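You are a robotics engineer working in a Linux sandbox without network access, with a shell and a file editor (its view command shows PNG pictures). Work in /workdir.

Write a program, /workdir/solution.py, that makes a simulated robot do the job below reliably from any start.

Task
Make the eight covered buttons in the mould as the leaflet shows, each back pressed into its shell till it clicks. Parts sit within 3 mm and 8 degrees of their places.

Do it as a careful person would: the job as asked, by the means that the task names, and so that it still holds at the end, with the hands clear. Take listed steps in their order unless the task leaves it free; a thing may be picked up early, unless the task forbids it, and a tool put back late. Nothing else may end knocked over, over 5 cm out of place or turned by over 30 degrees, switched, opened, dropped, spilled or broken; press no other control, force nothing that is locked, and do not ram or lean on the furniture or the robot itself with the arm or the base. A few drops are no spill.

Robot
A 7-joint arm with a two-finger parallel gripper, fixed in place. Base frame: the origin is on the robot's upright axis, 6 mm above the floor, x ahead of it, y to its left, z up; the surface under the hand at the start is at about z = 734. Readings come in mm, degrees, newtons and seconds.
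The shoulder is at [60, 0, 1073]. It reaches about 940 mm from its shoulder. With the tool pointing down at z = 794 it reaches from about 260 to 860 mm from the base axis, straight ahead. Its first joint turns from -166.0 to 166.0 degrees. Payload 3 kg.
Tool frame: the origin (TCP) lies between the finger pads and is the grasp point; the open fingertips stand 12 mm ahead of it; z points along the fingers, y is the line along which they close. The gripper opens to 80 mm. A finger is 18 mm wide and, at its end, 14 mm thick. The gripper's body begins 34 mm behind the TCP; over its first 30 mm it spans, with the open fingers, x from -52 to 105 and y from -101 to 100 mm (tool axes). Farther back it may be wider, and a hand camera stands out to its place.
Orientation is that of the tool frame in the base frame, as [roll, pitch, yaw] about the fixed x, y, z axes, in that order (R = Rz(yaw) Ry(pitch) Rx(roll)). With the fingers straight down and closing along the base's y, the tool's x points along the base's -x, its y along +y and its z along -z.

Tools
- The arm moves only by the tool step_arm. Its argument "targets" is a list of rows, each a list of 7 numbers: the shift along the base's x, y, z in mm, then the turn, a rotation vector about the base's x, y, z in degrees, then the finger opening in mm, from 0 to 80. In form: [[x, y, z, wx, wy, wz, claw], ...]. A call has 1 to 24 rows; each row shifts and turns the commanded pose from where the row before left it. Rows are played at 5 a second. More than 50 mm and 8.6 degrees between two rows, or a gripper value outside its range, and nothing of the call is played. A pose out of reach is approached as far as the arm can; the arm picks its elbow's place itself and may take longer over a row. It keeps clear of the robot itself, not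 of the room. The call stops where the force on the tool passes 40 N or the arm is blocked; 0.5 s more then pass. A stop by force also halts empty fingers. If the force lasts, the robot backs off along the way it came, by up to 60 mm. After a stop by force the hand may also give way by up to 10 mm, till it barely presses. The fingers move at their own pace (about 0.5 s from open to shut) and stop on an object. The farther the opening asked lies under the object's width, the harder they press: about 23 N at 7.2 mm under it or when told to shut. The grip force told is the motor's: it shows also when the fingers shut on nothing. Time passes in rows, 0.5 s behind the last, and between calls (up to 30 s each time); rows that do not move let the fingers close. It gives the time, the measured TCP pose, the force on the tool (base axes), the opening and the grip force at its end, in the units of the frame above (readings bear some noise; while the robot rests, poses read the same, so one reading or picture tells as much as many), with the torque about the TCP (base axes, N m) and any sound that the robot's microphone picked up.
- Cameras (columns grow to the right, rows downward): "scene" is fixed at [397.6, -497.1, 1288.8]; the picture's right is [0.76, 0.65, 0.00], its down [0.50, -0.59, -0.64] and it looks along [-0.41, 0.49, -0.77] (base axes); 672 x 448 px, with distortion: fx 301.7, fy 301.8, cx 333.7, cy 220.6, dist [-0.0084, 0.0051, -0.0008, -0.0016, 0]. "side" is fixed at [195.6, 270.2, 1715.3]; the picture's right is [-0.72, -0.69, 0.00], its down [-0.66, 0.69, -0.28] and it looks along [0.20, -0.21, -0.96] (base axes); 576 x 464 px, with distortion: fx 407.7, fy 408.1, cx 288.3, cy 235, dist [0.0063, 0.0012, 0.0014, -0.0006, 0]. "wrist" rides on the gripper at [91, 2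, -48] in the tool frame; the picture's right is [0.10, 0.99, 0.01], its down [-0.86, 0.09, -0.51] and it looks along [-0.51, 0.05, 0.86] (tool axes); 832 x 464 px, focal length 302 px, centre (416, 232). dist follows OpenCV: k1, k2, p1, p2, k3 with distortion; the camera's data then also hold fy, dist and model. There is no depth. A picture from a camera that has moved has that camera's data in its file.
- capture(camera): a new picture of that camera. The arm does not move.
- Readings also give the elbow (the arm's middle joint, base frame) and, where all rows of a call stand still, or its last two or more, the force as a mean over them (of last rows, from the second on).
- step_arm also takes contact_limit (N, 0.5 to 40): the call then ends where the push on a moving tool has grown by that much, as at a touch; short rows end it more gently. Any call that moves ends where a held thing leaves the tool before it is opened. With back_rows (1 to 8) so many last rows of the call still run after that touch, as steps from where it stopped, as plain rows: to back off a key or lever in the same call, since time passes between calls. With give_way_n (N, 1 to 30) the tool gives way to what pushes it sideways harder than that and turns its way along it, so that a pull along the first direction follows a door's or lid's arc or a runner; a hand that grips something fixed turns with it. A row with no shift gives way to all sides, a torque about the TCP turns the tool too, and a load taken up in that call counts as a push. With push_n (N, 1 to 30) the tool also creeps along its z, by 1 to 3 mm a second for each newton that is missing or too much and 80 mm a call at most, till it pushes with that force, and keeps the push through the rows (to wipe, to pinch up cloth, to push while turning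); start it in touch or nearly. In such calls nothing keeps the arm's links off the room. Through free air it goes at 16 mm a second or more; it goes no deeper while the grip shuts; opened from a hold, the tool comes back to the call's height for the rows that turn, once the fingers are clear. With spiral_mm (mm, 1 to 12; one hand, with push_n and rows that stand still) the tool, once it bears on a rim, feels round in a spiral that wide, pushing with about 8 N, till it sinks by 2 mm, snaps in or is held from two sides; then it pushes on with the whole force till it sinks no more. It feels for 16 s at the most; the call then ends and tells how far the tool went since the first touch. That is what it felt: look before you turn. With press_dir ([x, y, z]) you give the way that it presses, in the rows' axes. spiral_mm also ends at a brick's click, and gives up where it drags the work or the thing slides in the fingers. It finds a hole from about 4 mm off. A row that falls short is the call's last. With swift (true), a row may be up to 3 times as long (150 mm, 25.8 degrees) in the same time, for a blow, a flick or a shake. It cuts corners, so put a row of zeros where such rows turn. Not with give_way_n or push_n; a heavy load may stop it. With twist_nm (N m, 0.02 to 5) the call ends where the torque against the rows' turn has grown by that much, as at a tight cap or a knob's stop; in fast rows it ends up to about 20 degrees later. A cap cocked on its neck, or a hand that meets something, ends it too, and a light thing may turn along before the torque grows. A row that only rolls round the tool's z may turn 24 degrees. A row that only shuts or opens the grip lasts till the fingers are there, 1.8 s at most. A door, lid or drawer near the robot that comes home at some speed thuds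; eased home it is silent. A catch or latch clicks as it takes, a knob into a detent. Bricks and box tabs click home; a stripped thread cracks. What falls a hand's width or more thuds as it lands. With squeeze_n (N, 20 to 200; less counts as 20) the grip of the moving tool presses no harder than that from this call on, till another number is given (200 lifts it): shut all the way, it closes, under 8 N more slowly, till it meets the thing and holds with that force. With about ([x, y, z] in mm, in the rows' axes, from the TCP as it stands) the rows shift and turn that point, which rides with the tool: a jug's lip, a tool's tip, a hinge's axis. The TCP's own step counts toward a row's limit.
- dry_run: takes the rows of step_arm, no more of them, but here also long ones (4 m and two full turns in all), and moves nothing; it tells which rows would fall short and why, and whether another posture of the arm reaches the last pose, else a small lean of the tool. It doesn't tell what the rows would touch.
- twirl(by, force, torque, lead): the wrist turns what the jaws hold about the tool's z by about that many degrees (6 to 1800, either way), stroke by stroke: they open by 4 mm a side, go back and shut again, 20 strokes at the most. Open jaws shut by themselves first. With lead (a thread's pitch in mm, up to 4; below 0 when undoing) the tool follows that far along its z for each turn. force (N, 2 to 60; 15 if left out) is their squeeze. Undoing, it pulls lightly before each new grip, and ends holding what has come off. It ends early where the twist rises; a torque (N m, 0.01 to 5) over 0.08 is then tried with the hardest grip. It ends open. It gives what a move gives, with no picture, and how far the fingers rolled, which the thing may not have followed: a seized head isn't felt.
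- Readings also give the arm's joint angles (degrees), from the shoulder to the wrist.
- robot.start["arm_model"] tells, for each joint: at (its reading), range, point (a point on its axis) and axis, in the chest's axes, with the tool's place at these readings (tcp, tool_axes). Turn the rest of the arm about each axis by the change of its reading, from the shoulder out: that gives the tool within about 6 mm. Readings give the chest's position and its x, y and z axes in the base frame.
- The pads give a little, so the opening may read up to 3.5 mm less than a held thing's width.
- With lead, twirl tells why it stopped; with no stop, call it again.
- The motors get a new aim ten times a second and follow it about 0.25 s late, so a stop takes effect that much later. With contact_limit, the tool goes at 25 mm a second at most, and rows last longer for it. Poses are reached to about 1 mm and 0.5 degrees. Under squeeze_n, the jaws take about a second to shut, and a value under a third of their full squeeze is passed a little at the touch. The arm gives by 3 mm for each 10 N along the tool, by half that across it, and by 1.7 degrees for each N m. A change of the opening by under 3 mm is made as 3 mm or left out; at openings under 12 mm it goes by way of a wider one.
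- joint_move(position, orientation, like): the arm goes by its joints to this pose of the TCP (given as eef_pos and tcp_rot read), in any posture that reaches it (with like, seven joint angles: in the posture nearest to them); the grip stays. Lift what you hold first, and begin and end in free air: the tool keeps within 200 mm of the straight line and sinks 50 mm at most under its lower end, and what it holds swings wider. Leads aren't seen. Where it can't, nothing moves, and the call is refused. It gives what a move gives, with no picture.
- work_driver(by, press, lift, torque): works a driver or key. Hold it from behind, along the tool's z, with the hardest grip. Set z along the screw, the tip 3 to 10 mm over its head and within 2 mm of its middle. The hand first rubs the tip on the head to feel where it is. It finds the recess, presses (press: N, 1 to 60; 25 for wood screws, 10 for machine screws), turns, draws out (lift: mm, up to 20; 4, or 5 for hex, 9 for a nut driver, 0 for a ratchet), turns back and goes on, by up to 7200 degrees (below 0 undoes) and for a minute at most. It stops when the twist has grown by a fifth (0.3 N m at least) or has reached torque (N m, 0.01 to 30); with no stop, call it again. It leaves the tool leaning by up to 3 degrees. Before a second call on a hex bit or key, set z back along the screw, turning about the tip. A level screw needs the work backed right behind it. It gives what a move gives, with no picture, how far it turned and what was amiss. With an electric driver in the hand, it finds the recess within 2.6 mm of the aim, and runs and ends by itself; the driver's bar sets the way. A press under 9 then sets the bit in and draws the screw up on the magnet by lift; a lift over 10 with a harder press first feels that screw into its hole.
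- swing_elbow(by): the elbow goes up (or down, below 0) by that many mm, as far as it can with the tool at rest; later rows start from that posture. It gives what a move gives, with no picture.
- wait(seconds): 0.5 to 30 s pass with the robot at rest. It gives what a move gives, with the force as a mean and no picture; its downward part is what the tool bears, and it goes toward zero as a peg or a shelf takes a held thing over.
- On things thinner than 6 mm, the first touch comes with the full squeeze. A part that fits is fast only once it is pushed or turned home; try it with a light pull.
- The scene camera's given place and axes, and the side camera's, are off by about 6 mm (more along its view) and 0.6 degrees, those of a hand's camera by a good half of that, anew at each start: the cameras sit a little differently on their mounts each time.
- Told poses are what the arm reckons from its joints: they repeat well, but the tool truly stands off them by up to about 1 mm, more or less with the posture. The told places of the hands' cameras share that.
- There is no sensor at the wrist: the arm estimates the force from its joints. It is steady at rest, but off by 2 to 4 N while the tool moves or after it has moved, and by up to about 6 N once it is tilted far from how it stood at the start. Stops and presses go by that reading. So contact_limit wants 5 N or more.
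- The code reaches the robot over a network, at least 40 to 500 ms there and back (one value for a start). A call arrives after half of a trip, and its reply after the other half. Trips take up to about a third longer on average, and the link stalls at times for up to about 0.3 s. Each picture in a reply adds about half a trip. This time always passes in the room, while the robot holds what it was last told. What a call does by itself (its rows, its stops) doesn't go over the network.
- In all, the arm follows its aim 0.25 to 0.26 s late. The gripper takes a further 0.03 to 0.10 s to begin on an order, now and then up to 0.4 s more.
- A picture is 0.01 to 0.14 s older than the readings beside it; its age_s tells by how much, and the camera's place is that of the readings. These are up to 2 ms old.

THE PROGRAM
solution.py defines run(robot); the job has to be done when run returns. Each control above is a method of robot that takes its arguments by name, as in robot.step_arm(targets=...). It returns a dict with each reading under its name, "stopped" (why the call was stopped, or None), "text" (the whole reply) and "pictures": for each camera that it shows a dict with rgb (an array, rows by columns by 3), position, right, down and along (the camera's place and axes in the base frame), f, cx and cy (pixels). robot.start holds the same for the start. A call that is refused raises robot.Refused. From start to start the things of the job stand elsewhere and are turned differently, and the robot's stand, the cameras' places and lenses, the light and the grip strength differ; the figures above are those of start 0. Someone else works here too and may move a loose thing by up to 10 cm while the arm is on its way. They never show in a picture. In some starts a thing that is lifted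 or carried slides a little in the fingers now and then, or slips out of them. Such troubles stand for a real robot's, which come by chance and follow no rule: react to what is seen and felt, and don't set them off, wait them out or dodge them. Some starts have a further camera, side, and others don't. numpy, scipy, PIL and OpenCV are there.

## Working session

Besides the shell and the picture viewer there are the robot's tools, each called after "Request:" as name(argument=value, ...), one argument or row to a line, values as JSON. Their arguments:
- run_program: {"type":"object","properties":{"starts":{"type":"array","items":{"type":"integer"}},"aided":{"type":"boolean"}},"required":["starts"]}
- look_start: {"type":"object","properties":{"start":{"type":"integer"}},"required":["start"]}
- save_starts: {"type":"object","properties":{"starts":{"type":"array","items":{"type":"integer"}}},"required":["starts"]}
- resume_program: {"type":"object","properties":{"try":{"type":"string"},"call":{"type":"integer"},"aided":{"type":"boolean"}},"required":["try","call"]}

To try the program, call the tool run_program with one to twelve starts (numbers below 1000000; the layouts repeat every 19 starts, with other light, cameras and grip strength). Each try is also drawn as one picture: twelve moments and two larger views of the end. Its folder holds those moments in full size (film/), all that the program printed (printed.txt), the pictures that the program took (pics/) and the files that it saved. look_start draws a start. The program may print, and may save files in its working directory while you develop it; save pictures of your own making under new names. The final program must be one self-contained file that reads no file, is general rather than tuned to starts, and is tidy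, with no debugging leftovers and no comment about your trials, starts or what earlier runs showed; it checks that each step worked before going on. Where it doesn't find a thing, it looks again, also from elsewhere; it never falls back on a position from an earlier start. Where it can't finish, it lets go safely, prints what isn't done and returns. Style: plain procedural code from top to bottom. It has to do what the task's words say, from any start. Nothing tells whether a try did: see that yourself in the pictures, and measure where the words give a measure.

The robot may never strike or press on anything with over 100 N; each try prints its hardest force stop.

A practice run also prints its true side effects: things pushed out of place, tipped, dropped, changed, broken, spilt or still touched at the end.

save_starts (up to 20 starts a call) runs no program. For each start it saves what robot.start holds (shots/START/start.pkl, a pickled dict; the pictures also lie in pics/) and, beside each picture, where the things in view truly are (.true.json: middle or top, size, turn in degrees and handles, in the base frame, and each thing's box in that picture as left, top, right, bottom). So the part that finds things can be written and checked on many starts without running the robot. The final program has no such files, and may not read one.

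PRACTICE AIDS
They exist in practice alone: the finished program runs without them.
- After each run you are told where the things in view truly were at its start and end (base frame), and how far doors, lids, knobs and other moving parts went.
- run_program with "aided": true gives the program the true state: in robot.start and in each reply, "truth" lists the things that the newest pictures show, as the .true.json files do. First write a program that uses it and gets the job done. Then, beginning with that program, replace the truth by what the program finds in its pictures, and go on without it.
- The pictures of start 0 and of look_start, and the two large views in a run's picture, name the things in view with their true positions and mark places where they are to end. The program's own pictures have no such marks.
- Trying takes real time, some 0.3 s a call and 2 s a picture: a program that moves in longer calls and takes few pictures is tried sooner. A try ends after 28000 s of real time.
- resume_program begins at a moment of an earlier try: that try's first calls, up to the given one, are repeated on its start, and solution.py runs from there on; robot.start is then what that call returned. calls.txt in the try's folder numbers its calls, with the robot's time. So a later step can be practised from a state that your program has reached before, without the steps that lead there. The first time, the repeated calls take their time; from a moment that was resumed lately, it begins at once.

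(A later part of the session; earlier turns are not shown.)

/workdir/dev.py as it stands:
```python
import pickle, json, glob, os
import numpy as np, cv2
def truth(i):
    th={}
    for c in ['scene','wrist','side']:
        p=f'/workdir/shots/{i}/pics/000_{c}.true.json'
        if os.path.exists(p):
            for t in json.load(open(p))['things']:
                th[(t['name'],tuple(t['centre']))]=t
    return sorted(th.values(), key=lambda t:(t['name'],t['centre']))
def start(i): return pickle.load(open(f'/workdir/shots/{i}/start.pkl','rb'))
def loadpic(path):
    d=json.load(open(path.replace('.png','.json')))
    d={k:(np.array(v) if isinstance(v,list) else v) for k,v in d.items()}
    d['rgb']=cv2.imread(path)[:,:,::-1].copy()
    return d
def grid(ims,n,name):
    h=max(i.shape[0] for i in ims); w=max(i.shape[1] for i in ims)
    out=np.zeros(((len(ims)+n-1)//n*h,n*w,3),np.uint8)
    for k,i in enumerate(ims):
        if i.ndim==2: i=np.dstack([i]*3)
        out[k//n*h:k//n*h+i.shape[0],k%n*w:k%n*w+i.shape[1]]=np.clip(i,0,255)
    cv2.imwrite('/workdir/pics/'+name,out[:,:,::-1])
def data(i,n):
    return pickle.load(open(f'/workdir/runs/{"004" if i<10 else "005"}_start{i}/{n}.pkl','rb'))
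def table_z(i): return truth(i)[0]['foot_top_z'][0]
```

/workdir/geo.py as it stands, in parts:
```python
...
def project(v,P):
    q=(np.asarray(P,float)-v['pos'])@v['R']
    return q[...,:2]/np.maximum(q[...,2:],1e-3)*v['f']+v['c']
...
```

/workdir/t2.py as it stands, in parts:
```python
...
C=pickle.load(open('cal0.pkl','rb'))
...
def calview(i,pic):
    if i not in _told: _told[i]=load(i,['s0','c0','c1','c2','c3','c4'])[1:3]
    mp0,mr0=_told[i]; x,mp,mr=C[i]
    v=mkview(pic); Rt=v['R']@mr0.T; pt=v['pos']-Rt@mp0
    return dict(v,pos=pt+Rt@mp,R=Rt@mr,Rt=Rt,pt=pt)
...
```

View /workdir/pics/t.png

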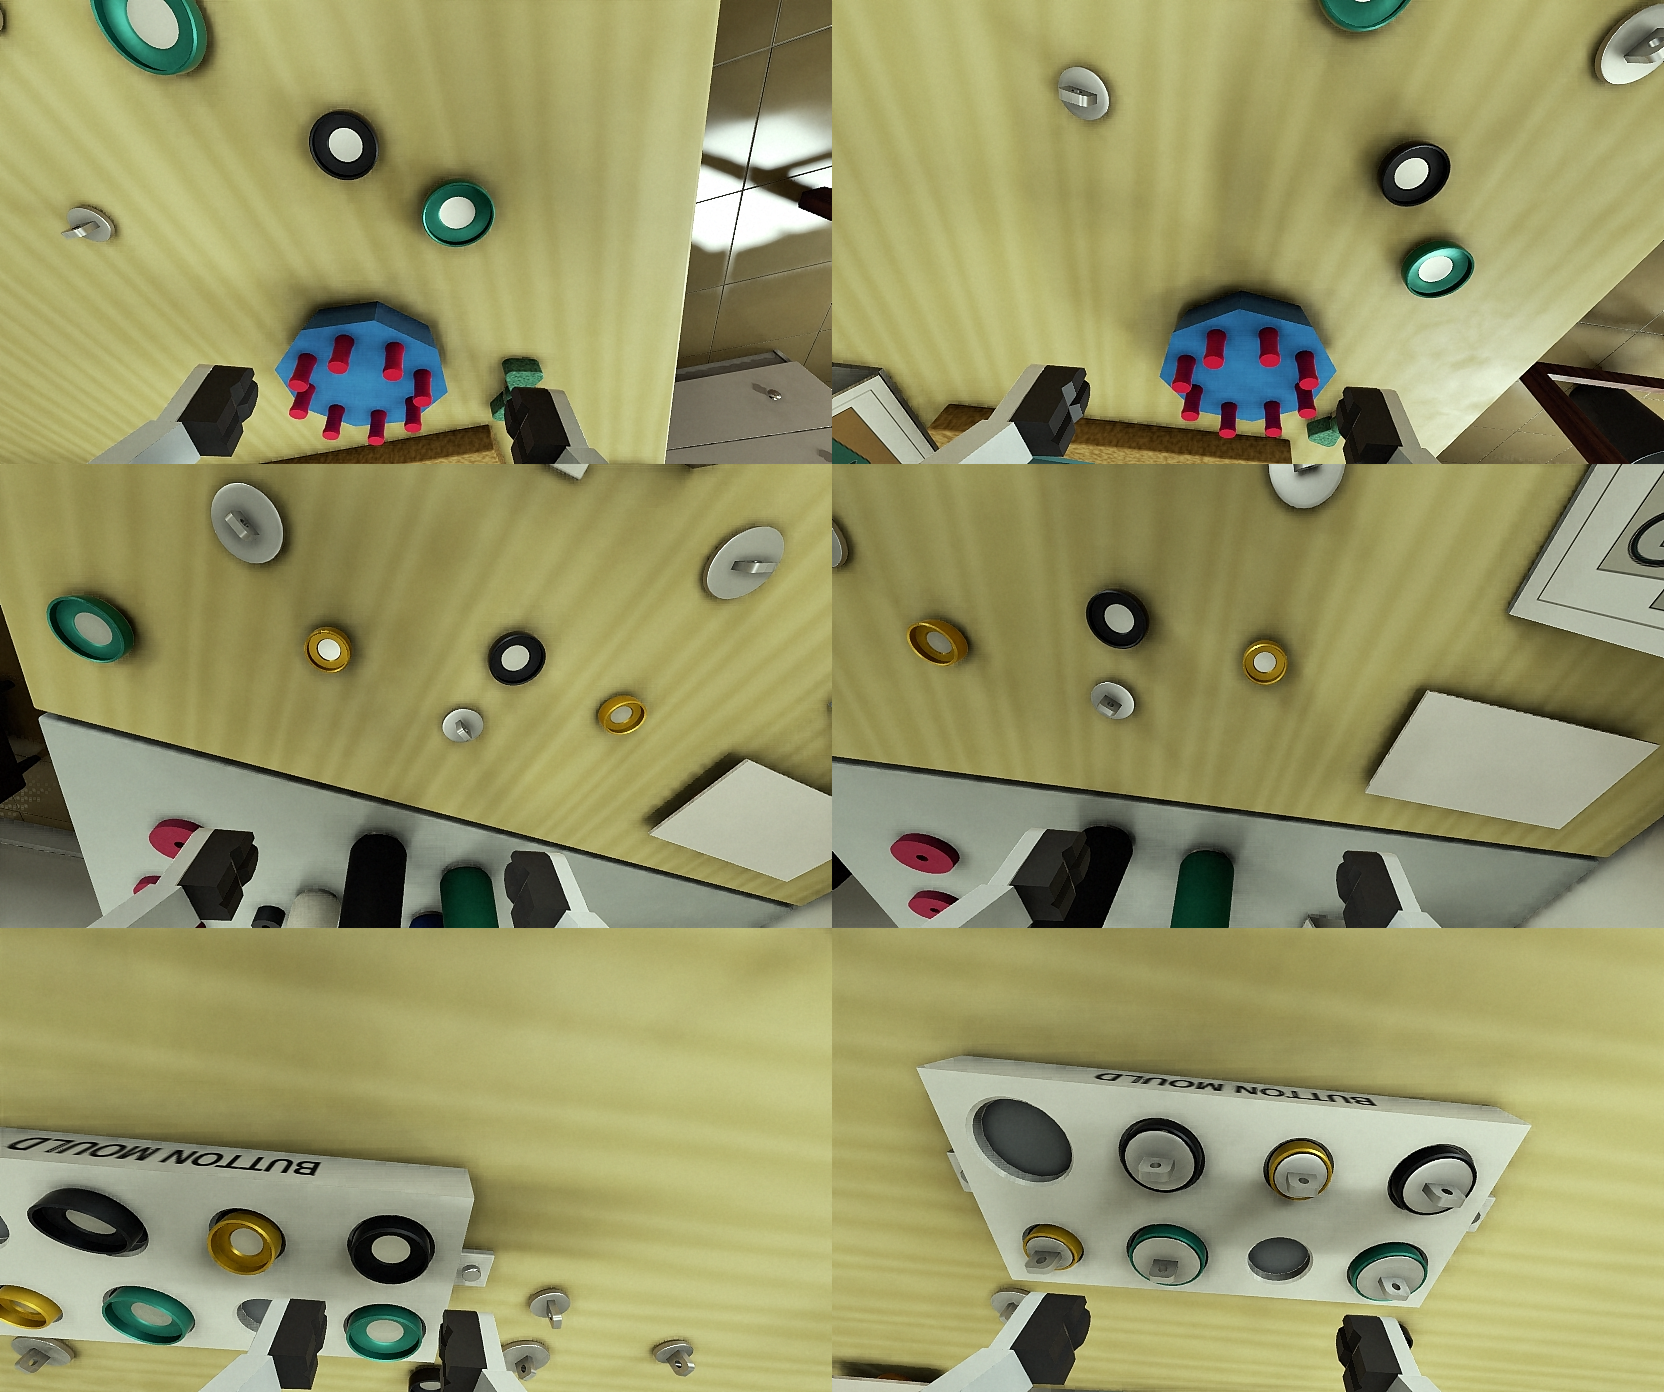

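```bash
cd /workdir; cat > t3.py <<'E'
from dev import *
grid([data(i,n)['pictures']['wrist']['rgb'] for i in (3,11) for n in ['s0','s1','s2','leaf']],2,'t.png')
E
python3 t3.py
```

```text
(no output)
```

View /workdir/pics/t.png

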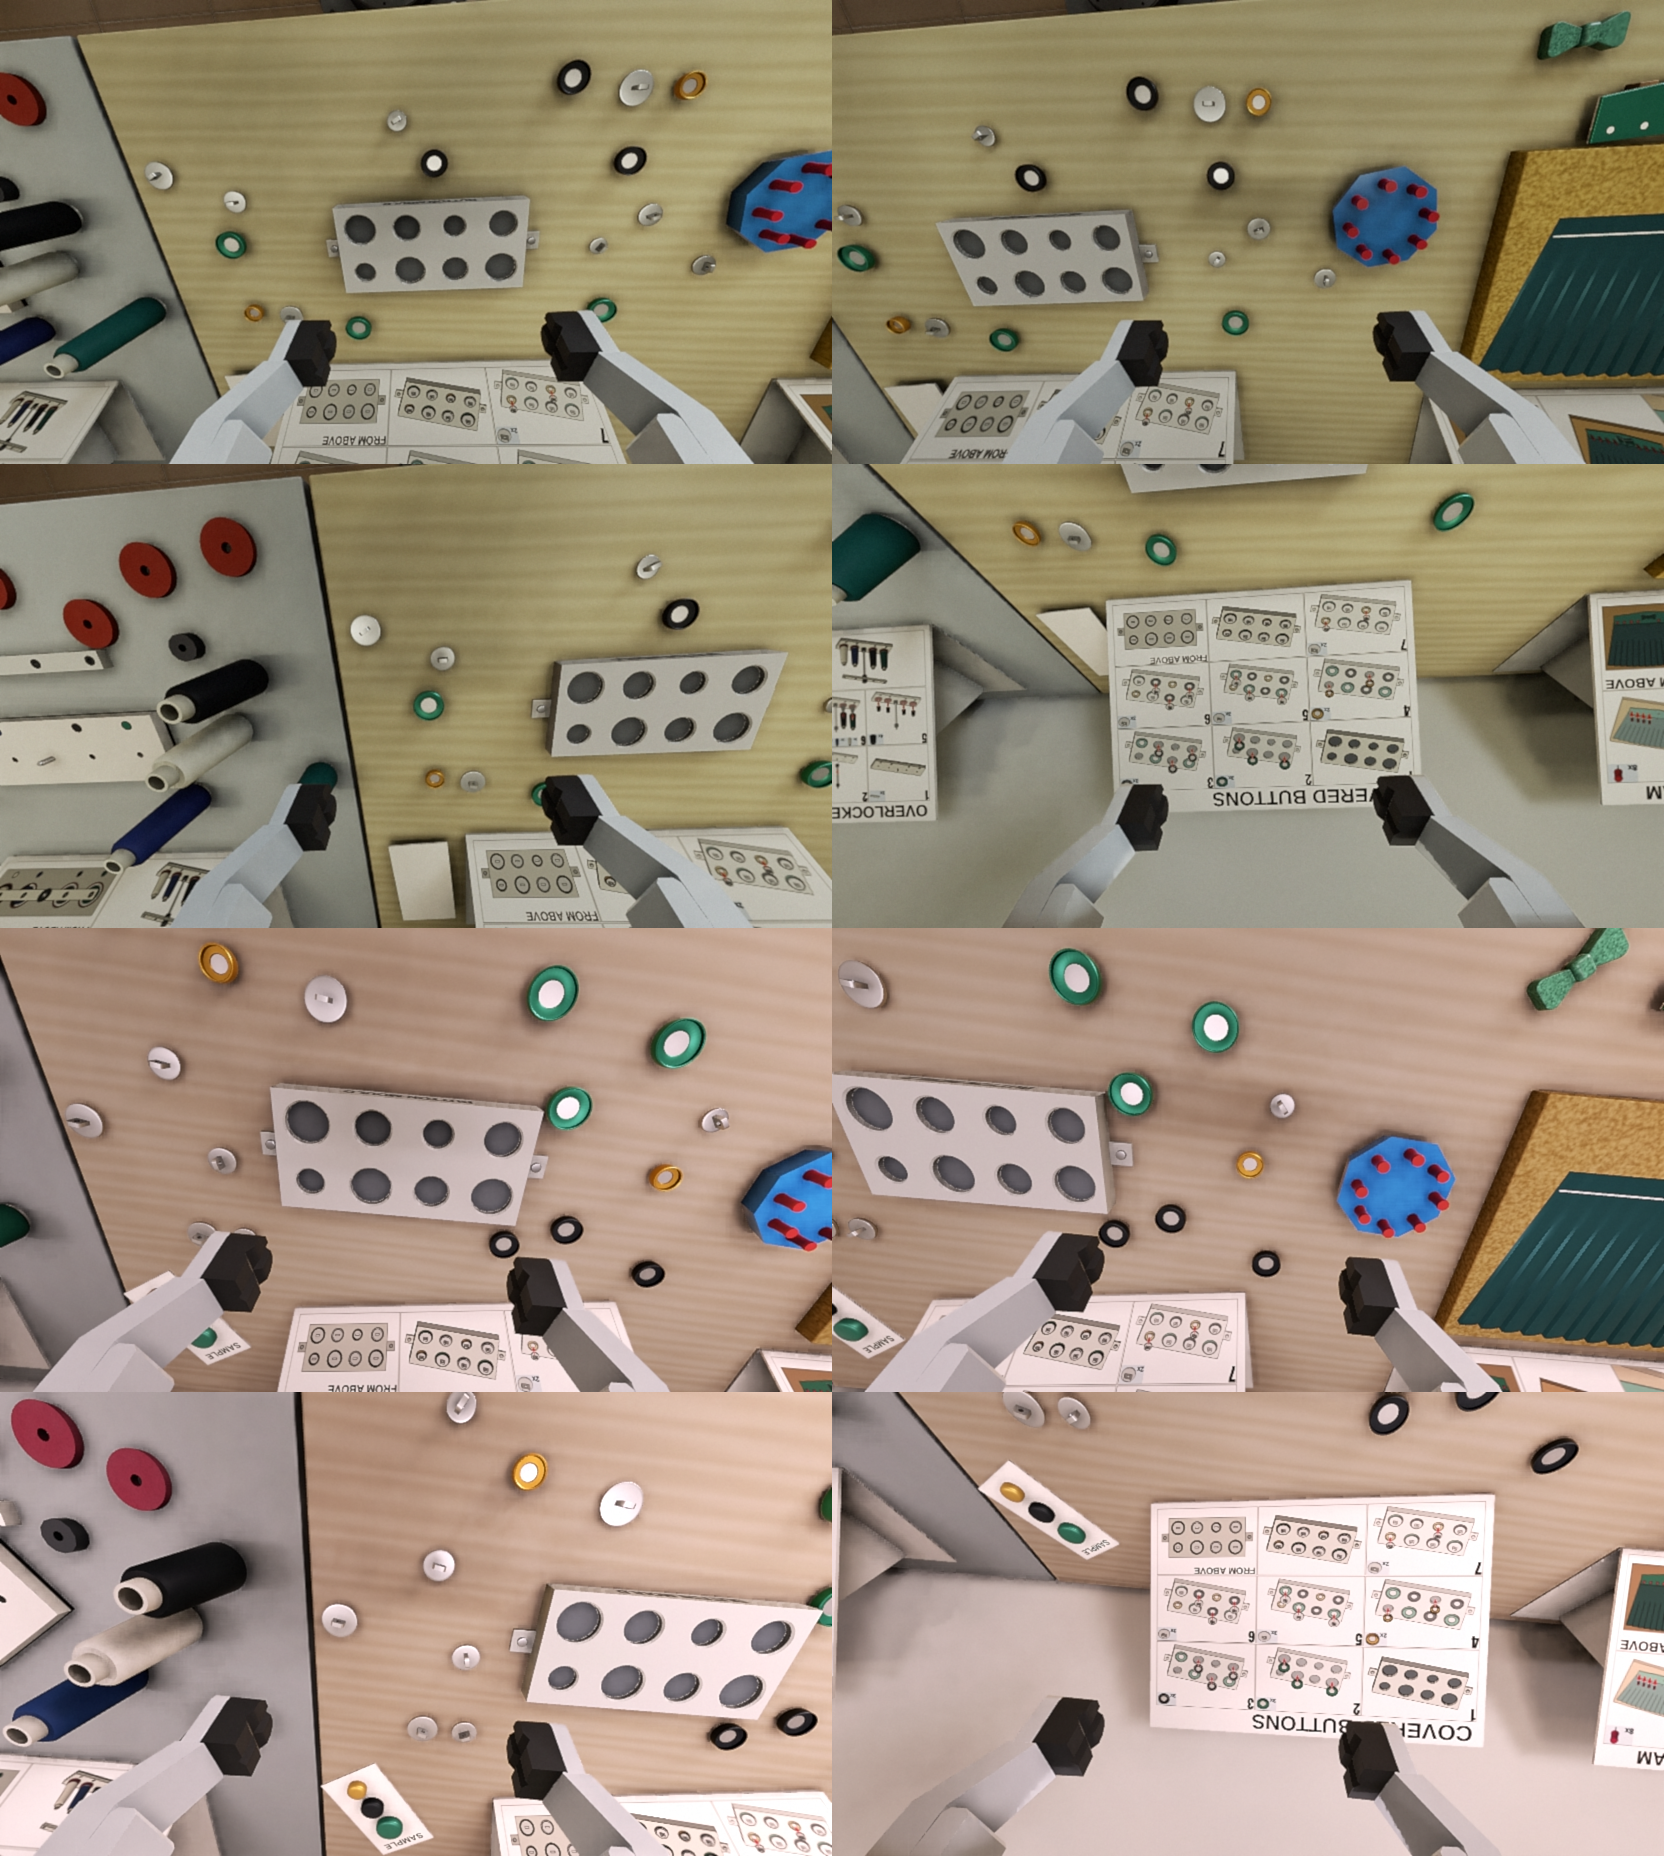

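View /workdir/start0/pics/000_scene.png

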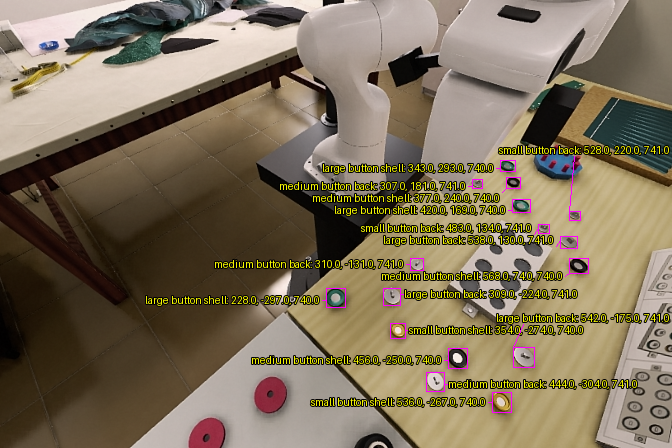

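```bash
cd /workdir; cat > t3.py <<'E'
from t2 import *
print({t['tilt'] for i in range(19) for t in truth(i)}, {t['name'] for i in range(19) for t in truth(i)})
ims=[]
rng=np.random.default_rng(0)
for i in range(19):
    tz=C[i][0][8]-20*C[i][0][10]; got=[]
    for n in ('c0','c1','c2','c4'):
        v=calview(i,data(i,n)['pictures']['wrist'])
        for t in truth(i):
            if 'back' not in t['name']: continue
            c=np.r_[t['centre'][:2],tz+5]; u=project(v,c); d=np.linalg.norm(c-v['pos']); dep=(c-v['pos'])@v['R'][:,2]
            if 40<u[0]<790 and 30<u[1]<320 and d<230:
                k=dep/v['f']*4.5
                M=np.array([[k,0,100-k*u[0]],[0,k,100-k*u[1]]])
                got.append((d,cv2.warpAffine(v['rgb'],M,(200,200),flags=cv2.INTER_CUBIC)))
    ims+=[g[1] for g in sorted(got,key=lambda g:g[0])[:3]]
grid(ims[:48],8,'t.png')
E
python3 t3.py
```

```text
{0} {'medium button shell', 'large button back', 'large button shell', 'medium button back', 'small button back', 'small button shell'}
```

View /workdir/pics/t.png

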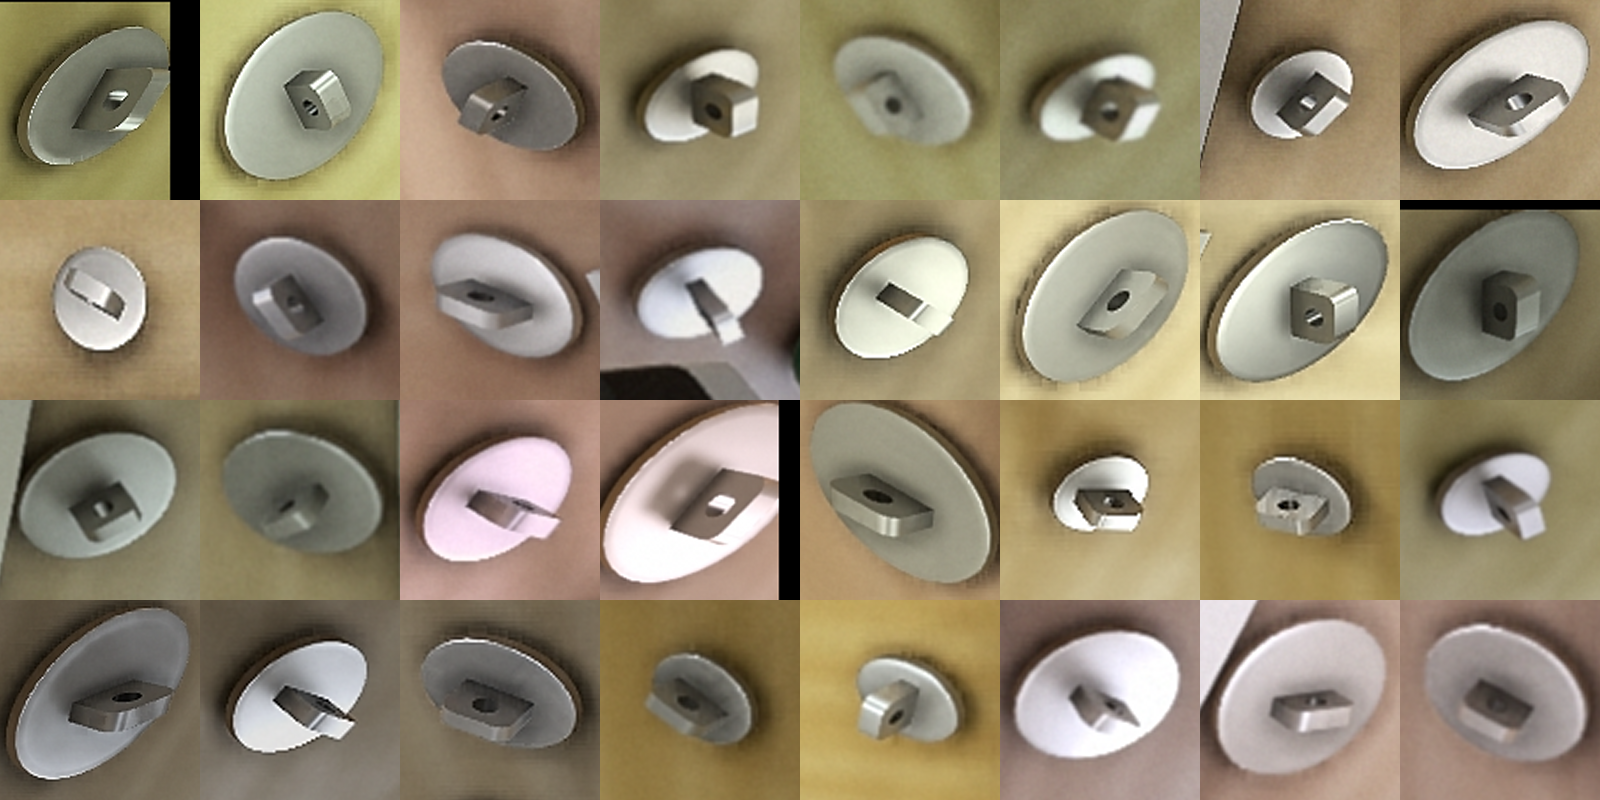

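```bash
mkdir -p /workdir/src; cd /workdir; cat > src/a_head.py <<'E'
"""Covered buttons: eight shells go into the mould, then a back is pressed into each till it clicks."""
import cv2
import numpy as np
from scipy import ndimage as ndi
from scipy.optimize import least_squares
from scipy.spatial.transform import Rotation as Rot

# The kit's proportions in mm; its scale is measured. The mould's u axis runs across it, away from
# the robot, and its v axis along it.
SIZES = ('large', 'medium', 'small')
COUNT = (3, 3, 2)
RADIUS = dict(shell=np.array([19.0, 16.0, 13.0]), back=np.array([17.0, 14.0, 11.0]))
HEIGHT = dict(shell=11.0, back=14.5)
PITCH, MOULD_HEIGHT, WELL_DEPTH = 58.0, 20.0, 6.0
WELL_UV = np.array([(u, v) for u in (-.5, .5) for v in (-1.5, -.5, .5, 1.5)]) * PITCH

TIP = 12.0            # the fingertips stand this far ahead of the TCP
ROUGH_TOP = 760.0     # rough height of the work, only for aiming the first pictures
UP = np.array([0.0, 0.0, 1.0])

ARM = {}              # commanded pose and last reading
WORLD = {}            # what has been measured: camera correction, mould, parts, obstacles


class GiveUp(Exception):
    pass


# ---------------------------------------------------------------- geometry

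def wrap(angle, period=360.0):
    return (angle + period / 2) % period - period / 2


def bearing(p):
    return np.degrees(np.arctan2(p[1], p[0]))


def heading(deg):
    a = np.radians(deg)
    return np.stack([np.cos(a), np.sin(a), 0 * a], -1)


def turned(yaw):
    return Rot.from_euler('z', yaw, degrees=True).as_matrix()


def tool_axes(yaw, pitch=0.0):
    """Fingers down, the camera looking along yaw; pitch leans the wrist away from the camera."""
    return Rot.from_euler('yz', [pitch, yaw], degrees=True).as_matrix() @ np.diag([-1.0, 1.0, -1.0])


def lattice(xs, ys, zs=(0.0,)):
    return np.stack(np.meshgrid(xs, ys, zs, indexing='ij'), -1).reshape(-1, 3).astype(float)


def apart(p, q):
    return np.linalg.norm((np.asarray(p) - q)[..., :2], axis=-1)


def from_mould(u, v, h=0.0):
    """Base-frame point at (u, v) from the mould's middle and h above the table."""
    return WORLD['foot'] + WORLD['axes'] @ [u, v, h]


def to_mould(points):
    return (points - WORLD['foot']) @ WORLD['axes']


def set_mould(top, yaw, scale):
    WORLD.update(foot=top - UP * MOULD_HEIGHT * scale, yaw=yaw, axes=turned(yaw), scale=scale)


def off_mould(points, half=(PITCH, 2 * PITCH)):
    """Level distance from the mould's outline, below zero inside it."""
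    d = abs(to_mould(points)[..., :2]) - WORLD['scale'] * np.array(half)
    return np.linalg.norm(np.maximum(d, 0), axis=-1) + np.minimum(d.max(-1), 0)


# ---------------------------------------------------------------- pictures

def make_view(picture, reading):
    u, _, vt = np.linalg.svd(np.array([picture['right'], picture['down'], picture['along']], float).T)
    view = dict(rgb=picture['rgb'].astype(np.float32), f=picture['f'], pos=np.array(picture['position'], float),
                R=u @ vt, c=np.array([picture['cx'], picture['cy']]) - .5)
    view['told'] = view['pos'], view['R']
    view = corrected(view, WORLD['camera'])
    view['clear'] = np.zeros(view['rgb'].shape[:2], np.float32)
    view['clear'][3:-3, 3:-3] = 1
    axes = Rot.from_euler('xyz', reading['tcp_rot'], degrees=True).as_matrix()
    half = reading['opening'] / 2
    finger = np.r_[lattice((-11, 11), (half - 3, half + 17), [TIP + 2]), lattice((-14, 16), (half - 3, half + 30), [-30])]
    for side in (-1, 1):
        corners = project(view, reading['eef_pos'] + (finger * [1, side, 1]) @ axes.T)
        cv2.fillConvexPoly(view['clear'], cv2.convexHull(corners.astype(np.int32)), 0)
    soft = cv2.GaussianBlur(np.log(view['rgb'] + 60), (0, 0), .8)
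    gy, gx = np.gradient(soft, axis=(0, 1))
    view['slope'] = np.sqrt((gx * gx + gy * gy).mean(2))
    peak = cv2.dilate(view['slope'], np.ones((5, 5))) + .012
    view['edges'] = np.dstack([(gx * gx - gy * gy).mean(2) / peak ** 2, 2 * (gx * gy).mean(2) / peak ** 2, view['clear']])
    return view


def corrected(view, camera):
    pos, axes = view['told']
    return dict(view, pos=pos + axes @ camera[:3], R=axes @ Rot.from_rotvec(camera[3:6], degrees=True).as_matrix())


def project(view, points):
    q = (points - view['pos']) @ view['R']
    return np.clip(q[..., :2] / np.maximum(q[..., 2:], 1e-3) * view['f'] + view['c'], -1e4, 1e4)


def sample(view, points, layer='rgb'):
    """Values of a picture layer at a 2-D array of base-frame points."""
    return cv2.remap(view[layer], project(view, points).astype(np.float32), None, cv2.INTER_LINEAR)


def level_grid(centre, half, step):
    span = np.arange(-half, half + step / 2, step)
    return centre + lattice(span, span).reshape(len(span), len(span), 3)
E
cat > src/b_mould.py <<'E'


# ---------------------------------------------------------------- the mould

def spot_mould(view):
    """Finds the two rows of four dark wells in one picture, or returns None."""
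    ahead = view['pos'] + 250 * heading(bearing(view['R'][:, 2]))
    grid = level_grid(np.r_[ahead[:2], ROUGH_TOP], 520, 1.5)
    grey = sample(view, grid).mean(2)
    ratio = grey / (cv2.morphologyEx(grey, cv2.MORPH_CLOSE, np.ones((35, 35))) + 1)
    spots, radii = [], []
    for level in (.62, .74, .84):
        for contour in cv2.findContours((ratio < level).astype(np.uint8), cv2.RETR_LIST, cv2.CHAIN_APPROX_NONE)[0]:
            area = cv2.contourArea(contour)
            (col, row), r = cv2.minEnclosingCircle(contour)
            if 6 < r < 20 and area > .72 * np.pi * r * r and ratio[int(row), int(col)] < level:
                spot = complex(*(grid[0, 0, :2] + 1.5 * np.array([row, col])))
                if all(abs(spot - other) > 10 for other in spots):
                    spots.append(spot)
                    radii.append(1.5 * np.sqrt(area / np.pi))
    spots, radii, wells = np.array(spots), np.array(radii), WELL_UV @ [1, 1j]
    best = None
    for first in spots:
        for second in spots[abs(abs(spots - first) / PITCH - 1) < .3]:
            gap = abs((first + (wells - wells[0]) * (second - first) / (1j * PITCH))[:, None] - spots)
            if gap.min(1).max() > 8:
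                continue
            found = spots[gap.argmin(1)]
            turn, middle = np.linalg.lstsq(np.c_[wells, np.ones(8)], found, rcond=None)[0]
            miss = abs(middle + wells * turn - found).mean()
            if miss < 2 and (turn / middle).real > 0 and (best is None or miss < best['miss']):
                best = dict(miss=miss, top=np.array([middle.real, middle.imag, ROUGH_TOP]), scale=abs(turn),
                            yaw=np.degrees(np.angle(turn)), radii=radii[gap.argmin(1)] / abs(turn),
                            pixels=project(view, np.c_[found.real, found.imag, np.full(8, ROUGH_TOP)]))
    return best


def mould_edges():
    """Points on the outline and the wells of the mould's top, their normals, and which are outline."""
    rows = [(side * PITCH, v, 0, side, 0, 0, 1) for side in (-1, 1) for v in np.linspace(-110, 110, 80)]
    rows += [(u, side * 2 * PITCH, 0, 0, side, 0, 1) for side in (-1, 1) for u in np.linspace(-54, 54, 50) if abs(u) > 20]
    for (u, v), size in zip(WELL_UV, WORLD['well_sizes']):
        rows += [(*([u, v, -1.7] + (RADIUS['shell'][size] + .4) * d), *-d, 0) for d in heading(np.arange(0, 360, 7.5))]
    rows = np.array(rows)
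    return rows[:, :3], rows[:, 3:6], rows[:, 6] > 0


def find_steps(view, pixels, normals, reach):
    """The strongest bright-to-dark step along each normal, and where one was found."""
    grey = (view['rgb'].mean(2) + view['rgb'][..., 2]) / 2
    along = np.arange(-reach - 1, reach + 1.01, .25)
    lines = pixels[:, None] + along[:, None] * normals[:, None]
    across = (normals[:, ::-1] * [1, -1])[:, None]
    profile = sum(ndi.map_coordinates(grey, (lines + k * across).transpose(2, 0, 1)[::-1], order=1) for k in (-1, 0, 1)) / 3
    fall = -4 * ndi.gaussian_filter1d(profile, 2.4, axis=1, order=1)
    k = fall[:, 4:-4].argmax(1) + 4
    a, b, c = (fall[np.arange(len(k)), k + j] for j in (-1, 0, 1))
    shift = along[k] + .25 * np.clip(.5 * (a - c) / np.minimum(a - 2 * b + c, -1e-6), -1, 1)
    clear = ndi.map_coordinates(view['clear'], lines.transpose(2, 0, 1)[::-1], order=0).all(1)
    return pixels + shift[:, None] * normals, clear & (b > 3) & (k > 4) & (k < len(along) - 5)


def calibrate(views, touched=None):
    """Fits the hand camera's seat and the mould's pose and scale to several pictures together."""
    spots = [view['mould'] for view in views if view['mould']]
    if len(spots) < 2:
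        raise GiveUp('the mould is not seen well enough')
    rank = np.argsort(np.argsort(-np.median([spot['radii'] for spot in spots], axis=0)))
    WORLD['well_sizes'] = np.repeat(range(3), COUNT)[rank]
    points, normals, outer = mould_edges()

    def placed(x, local):
        return x[6:9] + x[10] * local @ Rot.from_euler('xyz', x[[11, 12, 9]], degrees=True).as_matrix().T

    def priors(x):
        return np.r_[x[:3] / 4, x[3:6] / .5, x[11:13] / .1, x[13] / .3, 0 if touched is None else (x[8] - touched) * 300]

    def well_misses(x):
        wells = placed(x, np.c_[WELL_UV, np.full(8, -1.5)])
        return np.concatenate([(project(corrected(view, x), wells) - view['mould']['pixels']).ravel()
                               for view in views if view['mould']] + [priors(x)])

    def edge_misses(x, seen):
        at = placed(x, points)
        return np.concatenate([((project(corrected(view, x), at[ok]) - steps) * across).sum(1) + x[13]
                               for view, ok, steps, across in seen] + [priors(x)])

    x = np.r_[np.zeros(6), spots[0]['top'], spots[0]['yaw'], spots[0]['scale'], 0, 0, 0]
    x = least_squares(well_misses, x, loss='soft_l1', x_scale='jac').x
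    for reach in (4, 2):
        seen = []
        at, out = placed(x, points), normals @ turned(x[9]).T
        for view in (corrected(view, x) for view in views):
            pixels, ray = project(view, at), at - view['pos']
            across = (project(view, at + .1 * np.cross(UP, out)) - pixels)[:, ::-1] * [-1, 1]
            across /= np.linalg.norm(across, axis=1, keepdims=True) + 1e-9
            steps, ok = find_steps(view, pixels, across, reach)
            slant = (ray * out).sum(1) / -ray[:, 2]
            ok &= (slant > .02) & (outer | (slant < .9))
            seen.append((view, ok, steps[ok], across[ok]))
        fit = least_squares(edge_misses, x, args=(seen,), loss='soft_l1', f_scale=.5, x_scale='jac')
        x = fit.x
    log('calibration', np.round(x, 2), len(fit.fun), np.median(abs(fit.fun)).round(2))
    if len(fit.fun) < 200 or np.median(abs(fit.fun)) > .8:
        raise GiveUp('the pictures of the mould do not agree')
    WORLD['camera'] = x[:6]
    set_mould(x[6:9], x[9], x[10])
E
cat > lib.py <<'E'
import glob as _g
from dev import *
def log(*a,**k):
    if VERB: print(*a)
VERB=True
for _f in sorted(_g.glob('/workdir/src/[a-y]_*.py')): exec(compile(open(_f).read(),_f,'exec'))
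np.set_printoptions(precision=2,suppress=True,linewidth=200)
E
cat > t3.py <<'E'
from lib import *
import time
W={}
for i in range(19):
    WORLD.clear(); WORLD['camera']=np.zeros(6); t=time.time()
    vs=[make_view(d['pictures']['wrist'],d['reading']) for d in [data(i,n) for n in ['s0','s1','s2','c0','c1','c2','c3','c4']]]
    for v in vs: v['mould']=spot_mould(v)
    print(i,[int(v['mould'] is not None) for v in vs],end=' ')
    calibrate(vs); print('   ',WORLD['well_sizes'],(WORLD['foot'][2]-table_z(i)).round(1),round(time.time()-t,1))
    W[i]=dict(WORLD)
pickle.dump(W,open('W.pkl','wb'))
grid([v['rgb']*(.5+.5*v['clear'][...,None]) for v in vs[2:6]],2,'t.png')
E
python3 t3.py
```

```text
0 [1, 1, 1, 1, 1, 1, 1, 1] calibration [ -0.74  -1.24   2.06   0.12  -0.43   0.03 447.59 -34.11 753.66  -4.69   0.96  -0.04  -0.07  -0.04] 2447 0.14
    [0 1 2 1 2 0 1 0] 0.4 1.9
1 [1, 1, 0, 1, 1, 1, 1, 0] calibration [ -3.57  -2.85   1.84  -0.27  -0.11  -0.3  384.51 429.96 758.21  37.08   0.95   0.01  -0.1    0.13] 2411 0.17
    [0 1 2 1 2 0 1 0] -0.9 1.5
2 [1, 1, 1, 1, 1, 1, 1, 0] calibration [  -3.03   -0.04    5.3    -0.07   -0.15   -0.12  407.96 -295.75  764.43  -38.48    0.93    0.05   -0.14   -0.01] 2461 0.2
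    [0 1 2 1 2 0 1 0] -0.2 1.7
3 [1, 1, 1, 1, 1, 1, 1, 0] calibration [ -5.41  -0.18  -1.8    0.13  -0.09   0.16 433.5  435.08 753.84  37.45   0.97  -0.05  -0.03   0.18] 2501 0.13
    [0 1 2 1 2 0 1 0] -0.5 3.8
4 [1, 1, 1, 1, 1, 1, 1, 1] calibration [  0.35   1.4   -1.07  -0.25  -0.14  -0.34 489.61  32.46 763.24 -11.37   0.96  -0.02  -0.11   0.27] 2504 0.14
    [0 1 2 1 2 0 1 0] -1.0 2.2
5 [1, 1, 1, 1, 1, 1, 1, 1] calibration [ -3.74  -1.98  -1.01  -0.27  -0.     0.12 413.76 408.17 755.41  31.15   0.96  -0.04  -0.05  -0.01] 2470 0.14
    [0 1 2 1 2 0 1 0] 0.2 2.0
6 [1, 1, 1, 1, 1, 1, 1, 0] calibration [ -3.02   1.95   2.29  -0.29   0.09  -0.05 472.73 105.2  754.83  -4.51   0.97  -0.01  -0.13   0.17] 2475 0.13
    [0 1 2 1 2 0 1 0] -0.5 2.5
7 [1, 0, 1, 1, 1, 1, 1, 0] calibration [  2.12   0.11  -1.22   0.46   0.21  -0.06 497.7   60.42 764.43  -2.89   1.01  -0.01  -0.04  -0.14] 2409 0.21
    [0 1 2 1 2 0 1 0] 0.2 2.1
8 [1, 1, 1, 1, 1, 1, 1, 0] calibration [ -4.3    1.28  -0.54  -0.04   0.04   0.05 435.22 124.3  762.17   5.62   0.94   0.01  -0.09   0.02] 2440 0.14
    [0 1 2 1 2 0 1 0] -0.6 2.4
9 [1, 1, 1, 1, 1, 1, 1, 0] calibration [  0.29  -0.41  -6.17  -0.1   -0.1   -0.03 633.28   5.7  763.5    3.17   1.    -0.01  -0.14   0.14] 2451 0.15
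    [0 1 2 1 2 0 1 0] -0.5 1.7
10 [1, 1, 1, 1, 0, 1, 1, 0] calibration [ -5.31  -0.68   4.42   0.04   0.07   0.07 380.72 500.58 769.14  37.52   1.07   0.02  -0.07   0.04] 2376 0.15
    [0 1 2 1 2 0 1 0] 0.8 3.3
11 [1, 1, 1, 1, 1, 1, 1, 0] calibration [ -0.37   0.7   -1.51  -0.03  -0.31  -0.17 582.4  301.62 768.66  13.82   1.08  -0.06  -0.03   0.19] 2385 0.19
    [0 1 2 1 2 0 1 0] -1.0 1.3
12 [1, 1, 1, 1, 1, 1, 1, 0] calibration [   0.27    0.5     5.36   -0.2    -0.32    0.26  425.93 -233.69  769.48  -30.9     1.08   -0.01   -0.11    0.05] 2323 0.12
    [0 1 2 1 2 0 1 0] -0.2 2.7
13 [1, 1, 1, 1, 1, 1, 1, 0] calibration [  -2.89    0.94    0.14    0.21    0.      0.27  491.46 -173.92  767.47  -33.46    0.93   -0.06   -0.07   -0.08] 2485 0.14
    [0 1 2 1 2 0 1 0] -0.1 4.1
14 [1, 1, 1, 1, 1, 1, 1, 1] calibration [ -0.34   3.34   0.82  -0.03   0.53  -0.21 424.17 329.1  766.57  31.12   0.97  -0.03  -0.1    0.26] 2443 0.15
    [0 1 2 1 2 0 1 0] 0.3 1.4
15 [1, 0, 1, 1, 1, 1, 1, 0] calibration [  1.46   1.17   0.8   -0.07  -0.18  -0.14 466.48  -9.87 765.88  -7.42   1.04   0.02  -0.07  -0.06] 2354 0.15
    [0 1 2 1 2 0 1 0] 0.1 1.4
16 [1, 1, 1, 1, 1, 1, 1, 1] calibration [ -0.06  -0.2   -2.89  -0.16   0.43  -0.07 452.36 426.12 763.93  57.36   0.93  -0.03  -0.06   0.08] 2492 0.12
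    [0 1 2 1 2 0 1 0] 1.3 2.7
17 [1, 1, 1, 1, 1, 1, 1, 1] calibration [  0.13   0.33  -0.43  -0.43   0.     0.1  467.16  82.85 749.1   -2.5    0.94  -0.07  -0.02   0.12] 2488 0.2
    [0 1 2 1 2 0 1 0] -0.7 1.6
18 [1, 1, 1, 1, 1, 1, 1, 0] calibration [  2.8    3.75   1.78  -0.28  -0.05   0.15 555.31 103.45 754.73   2.16   1.03  -0.08  -0.14   0.06] 2425 0.16
    [0 1 2 1 2 0 1 0] 0.2 3.3
```

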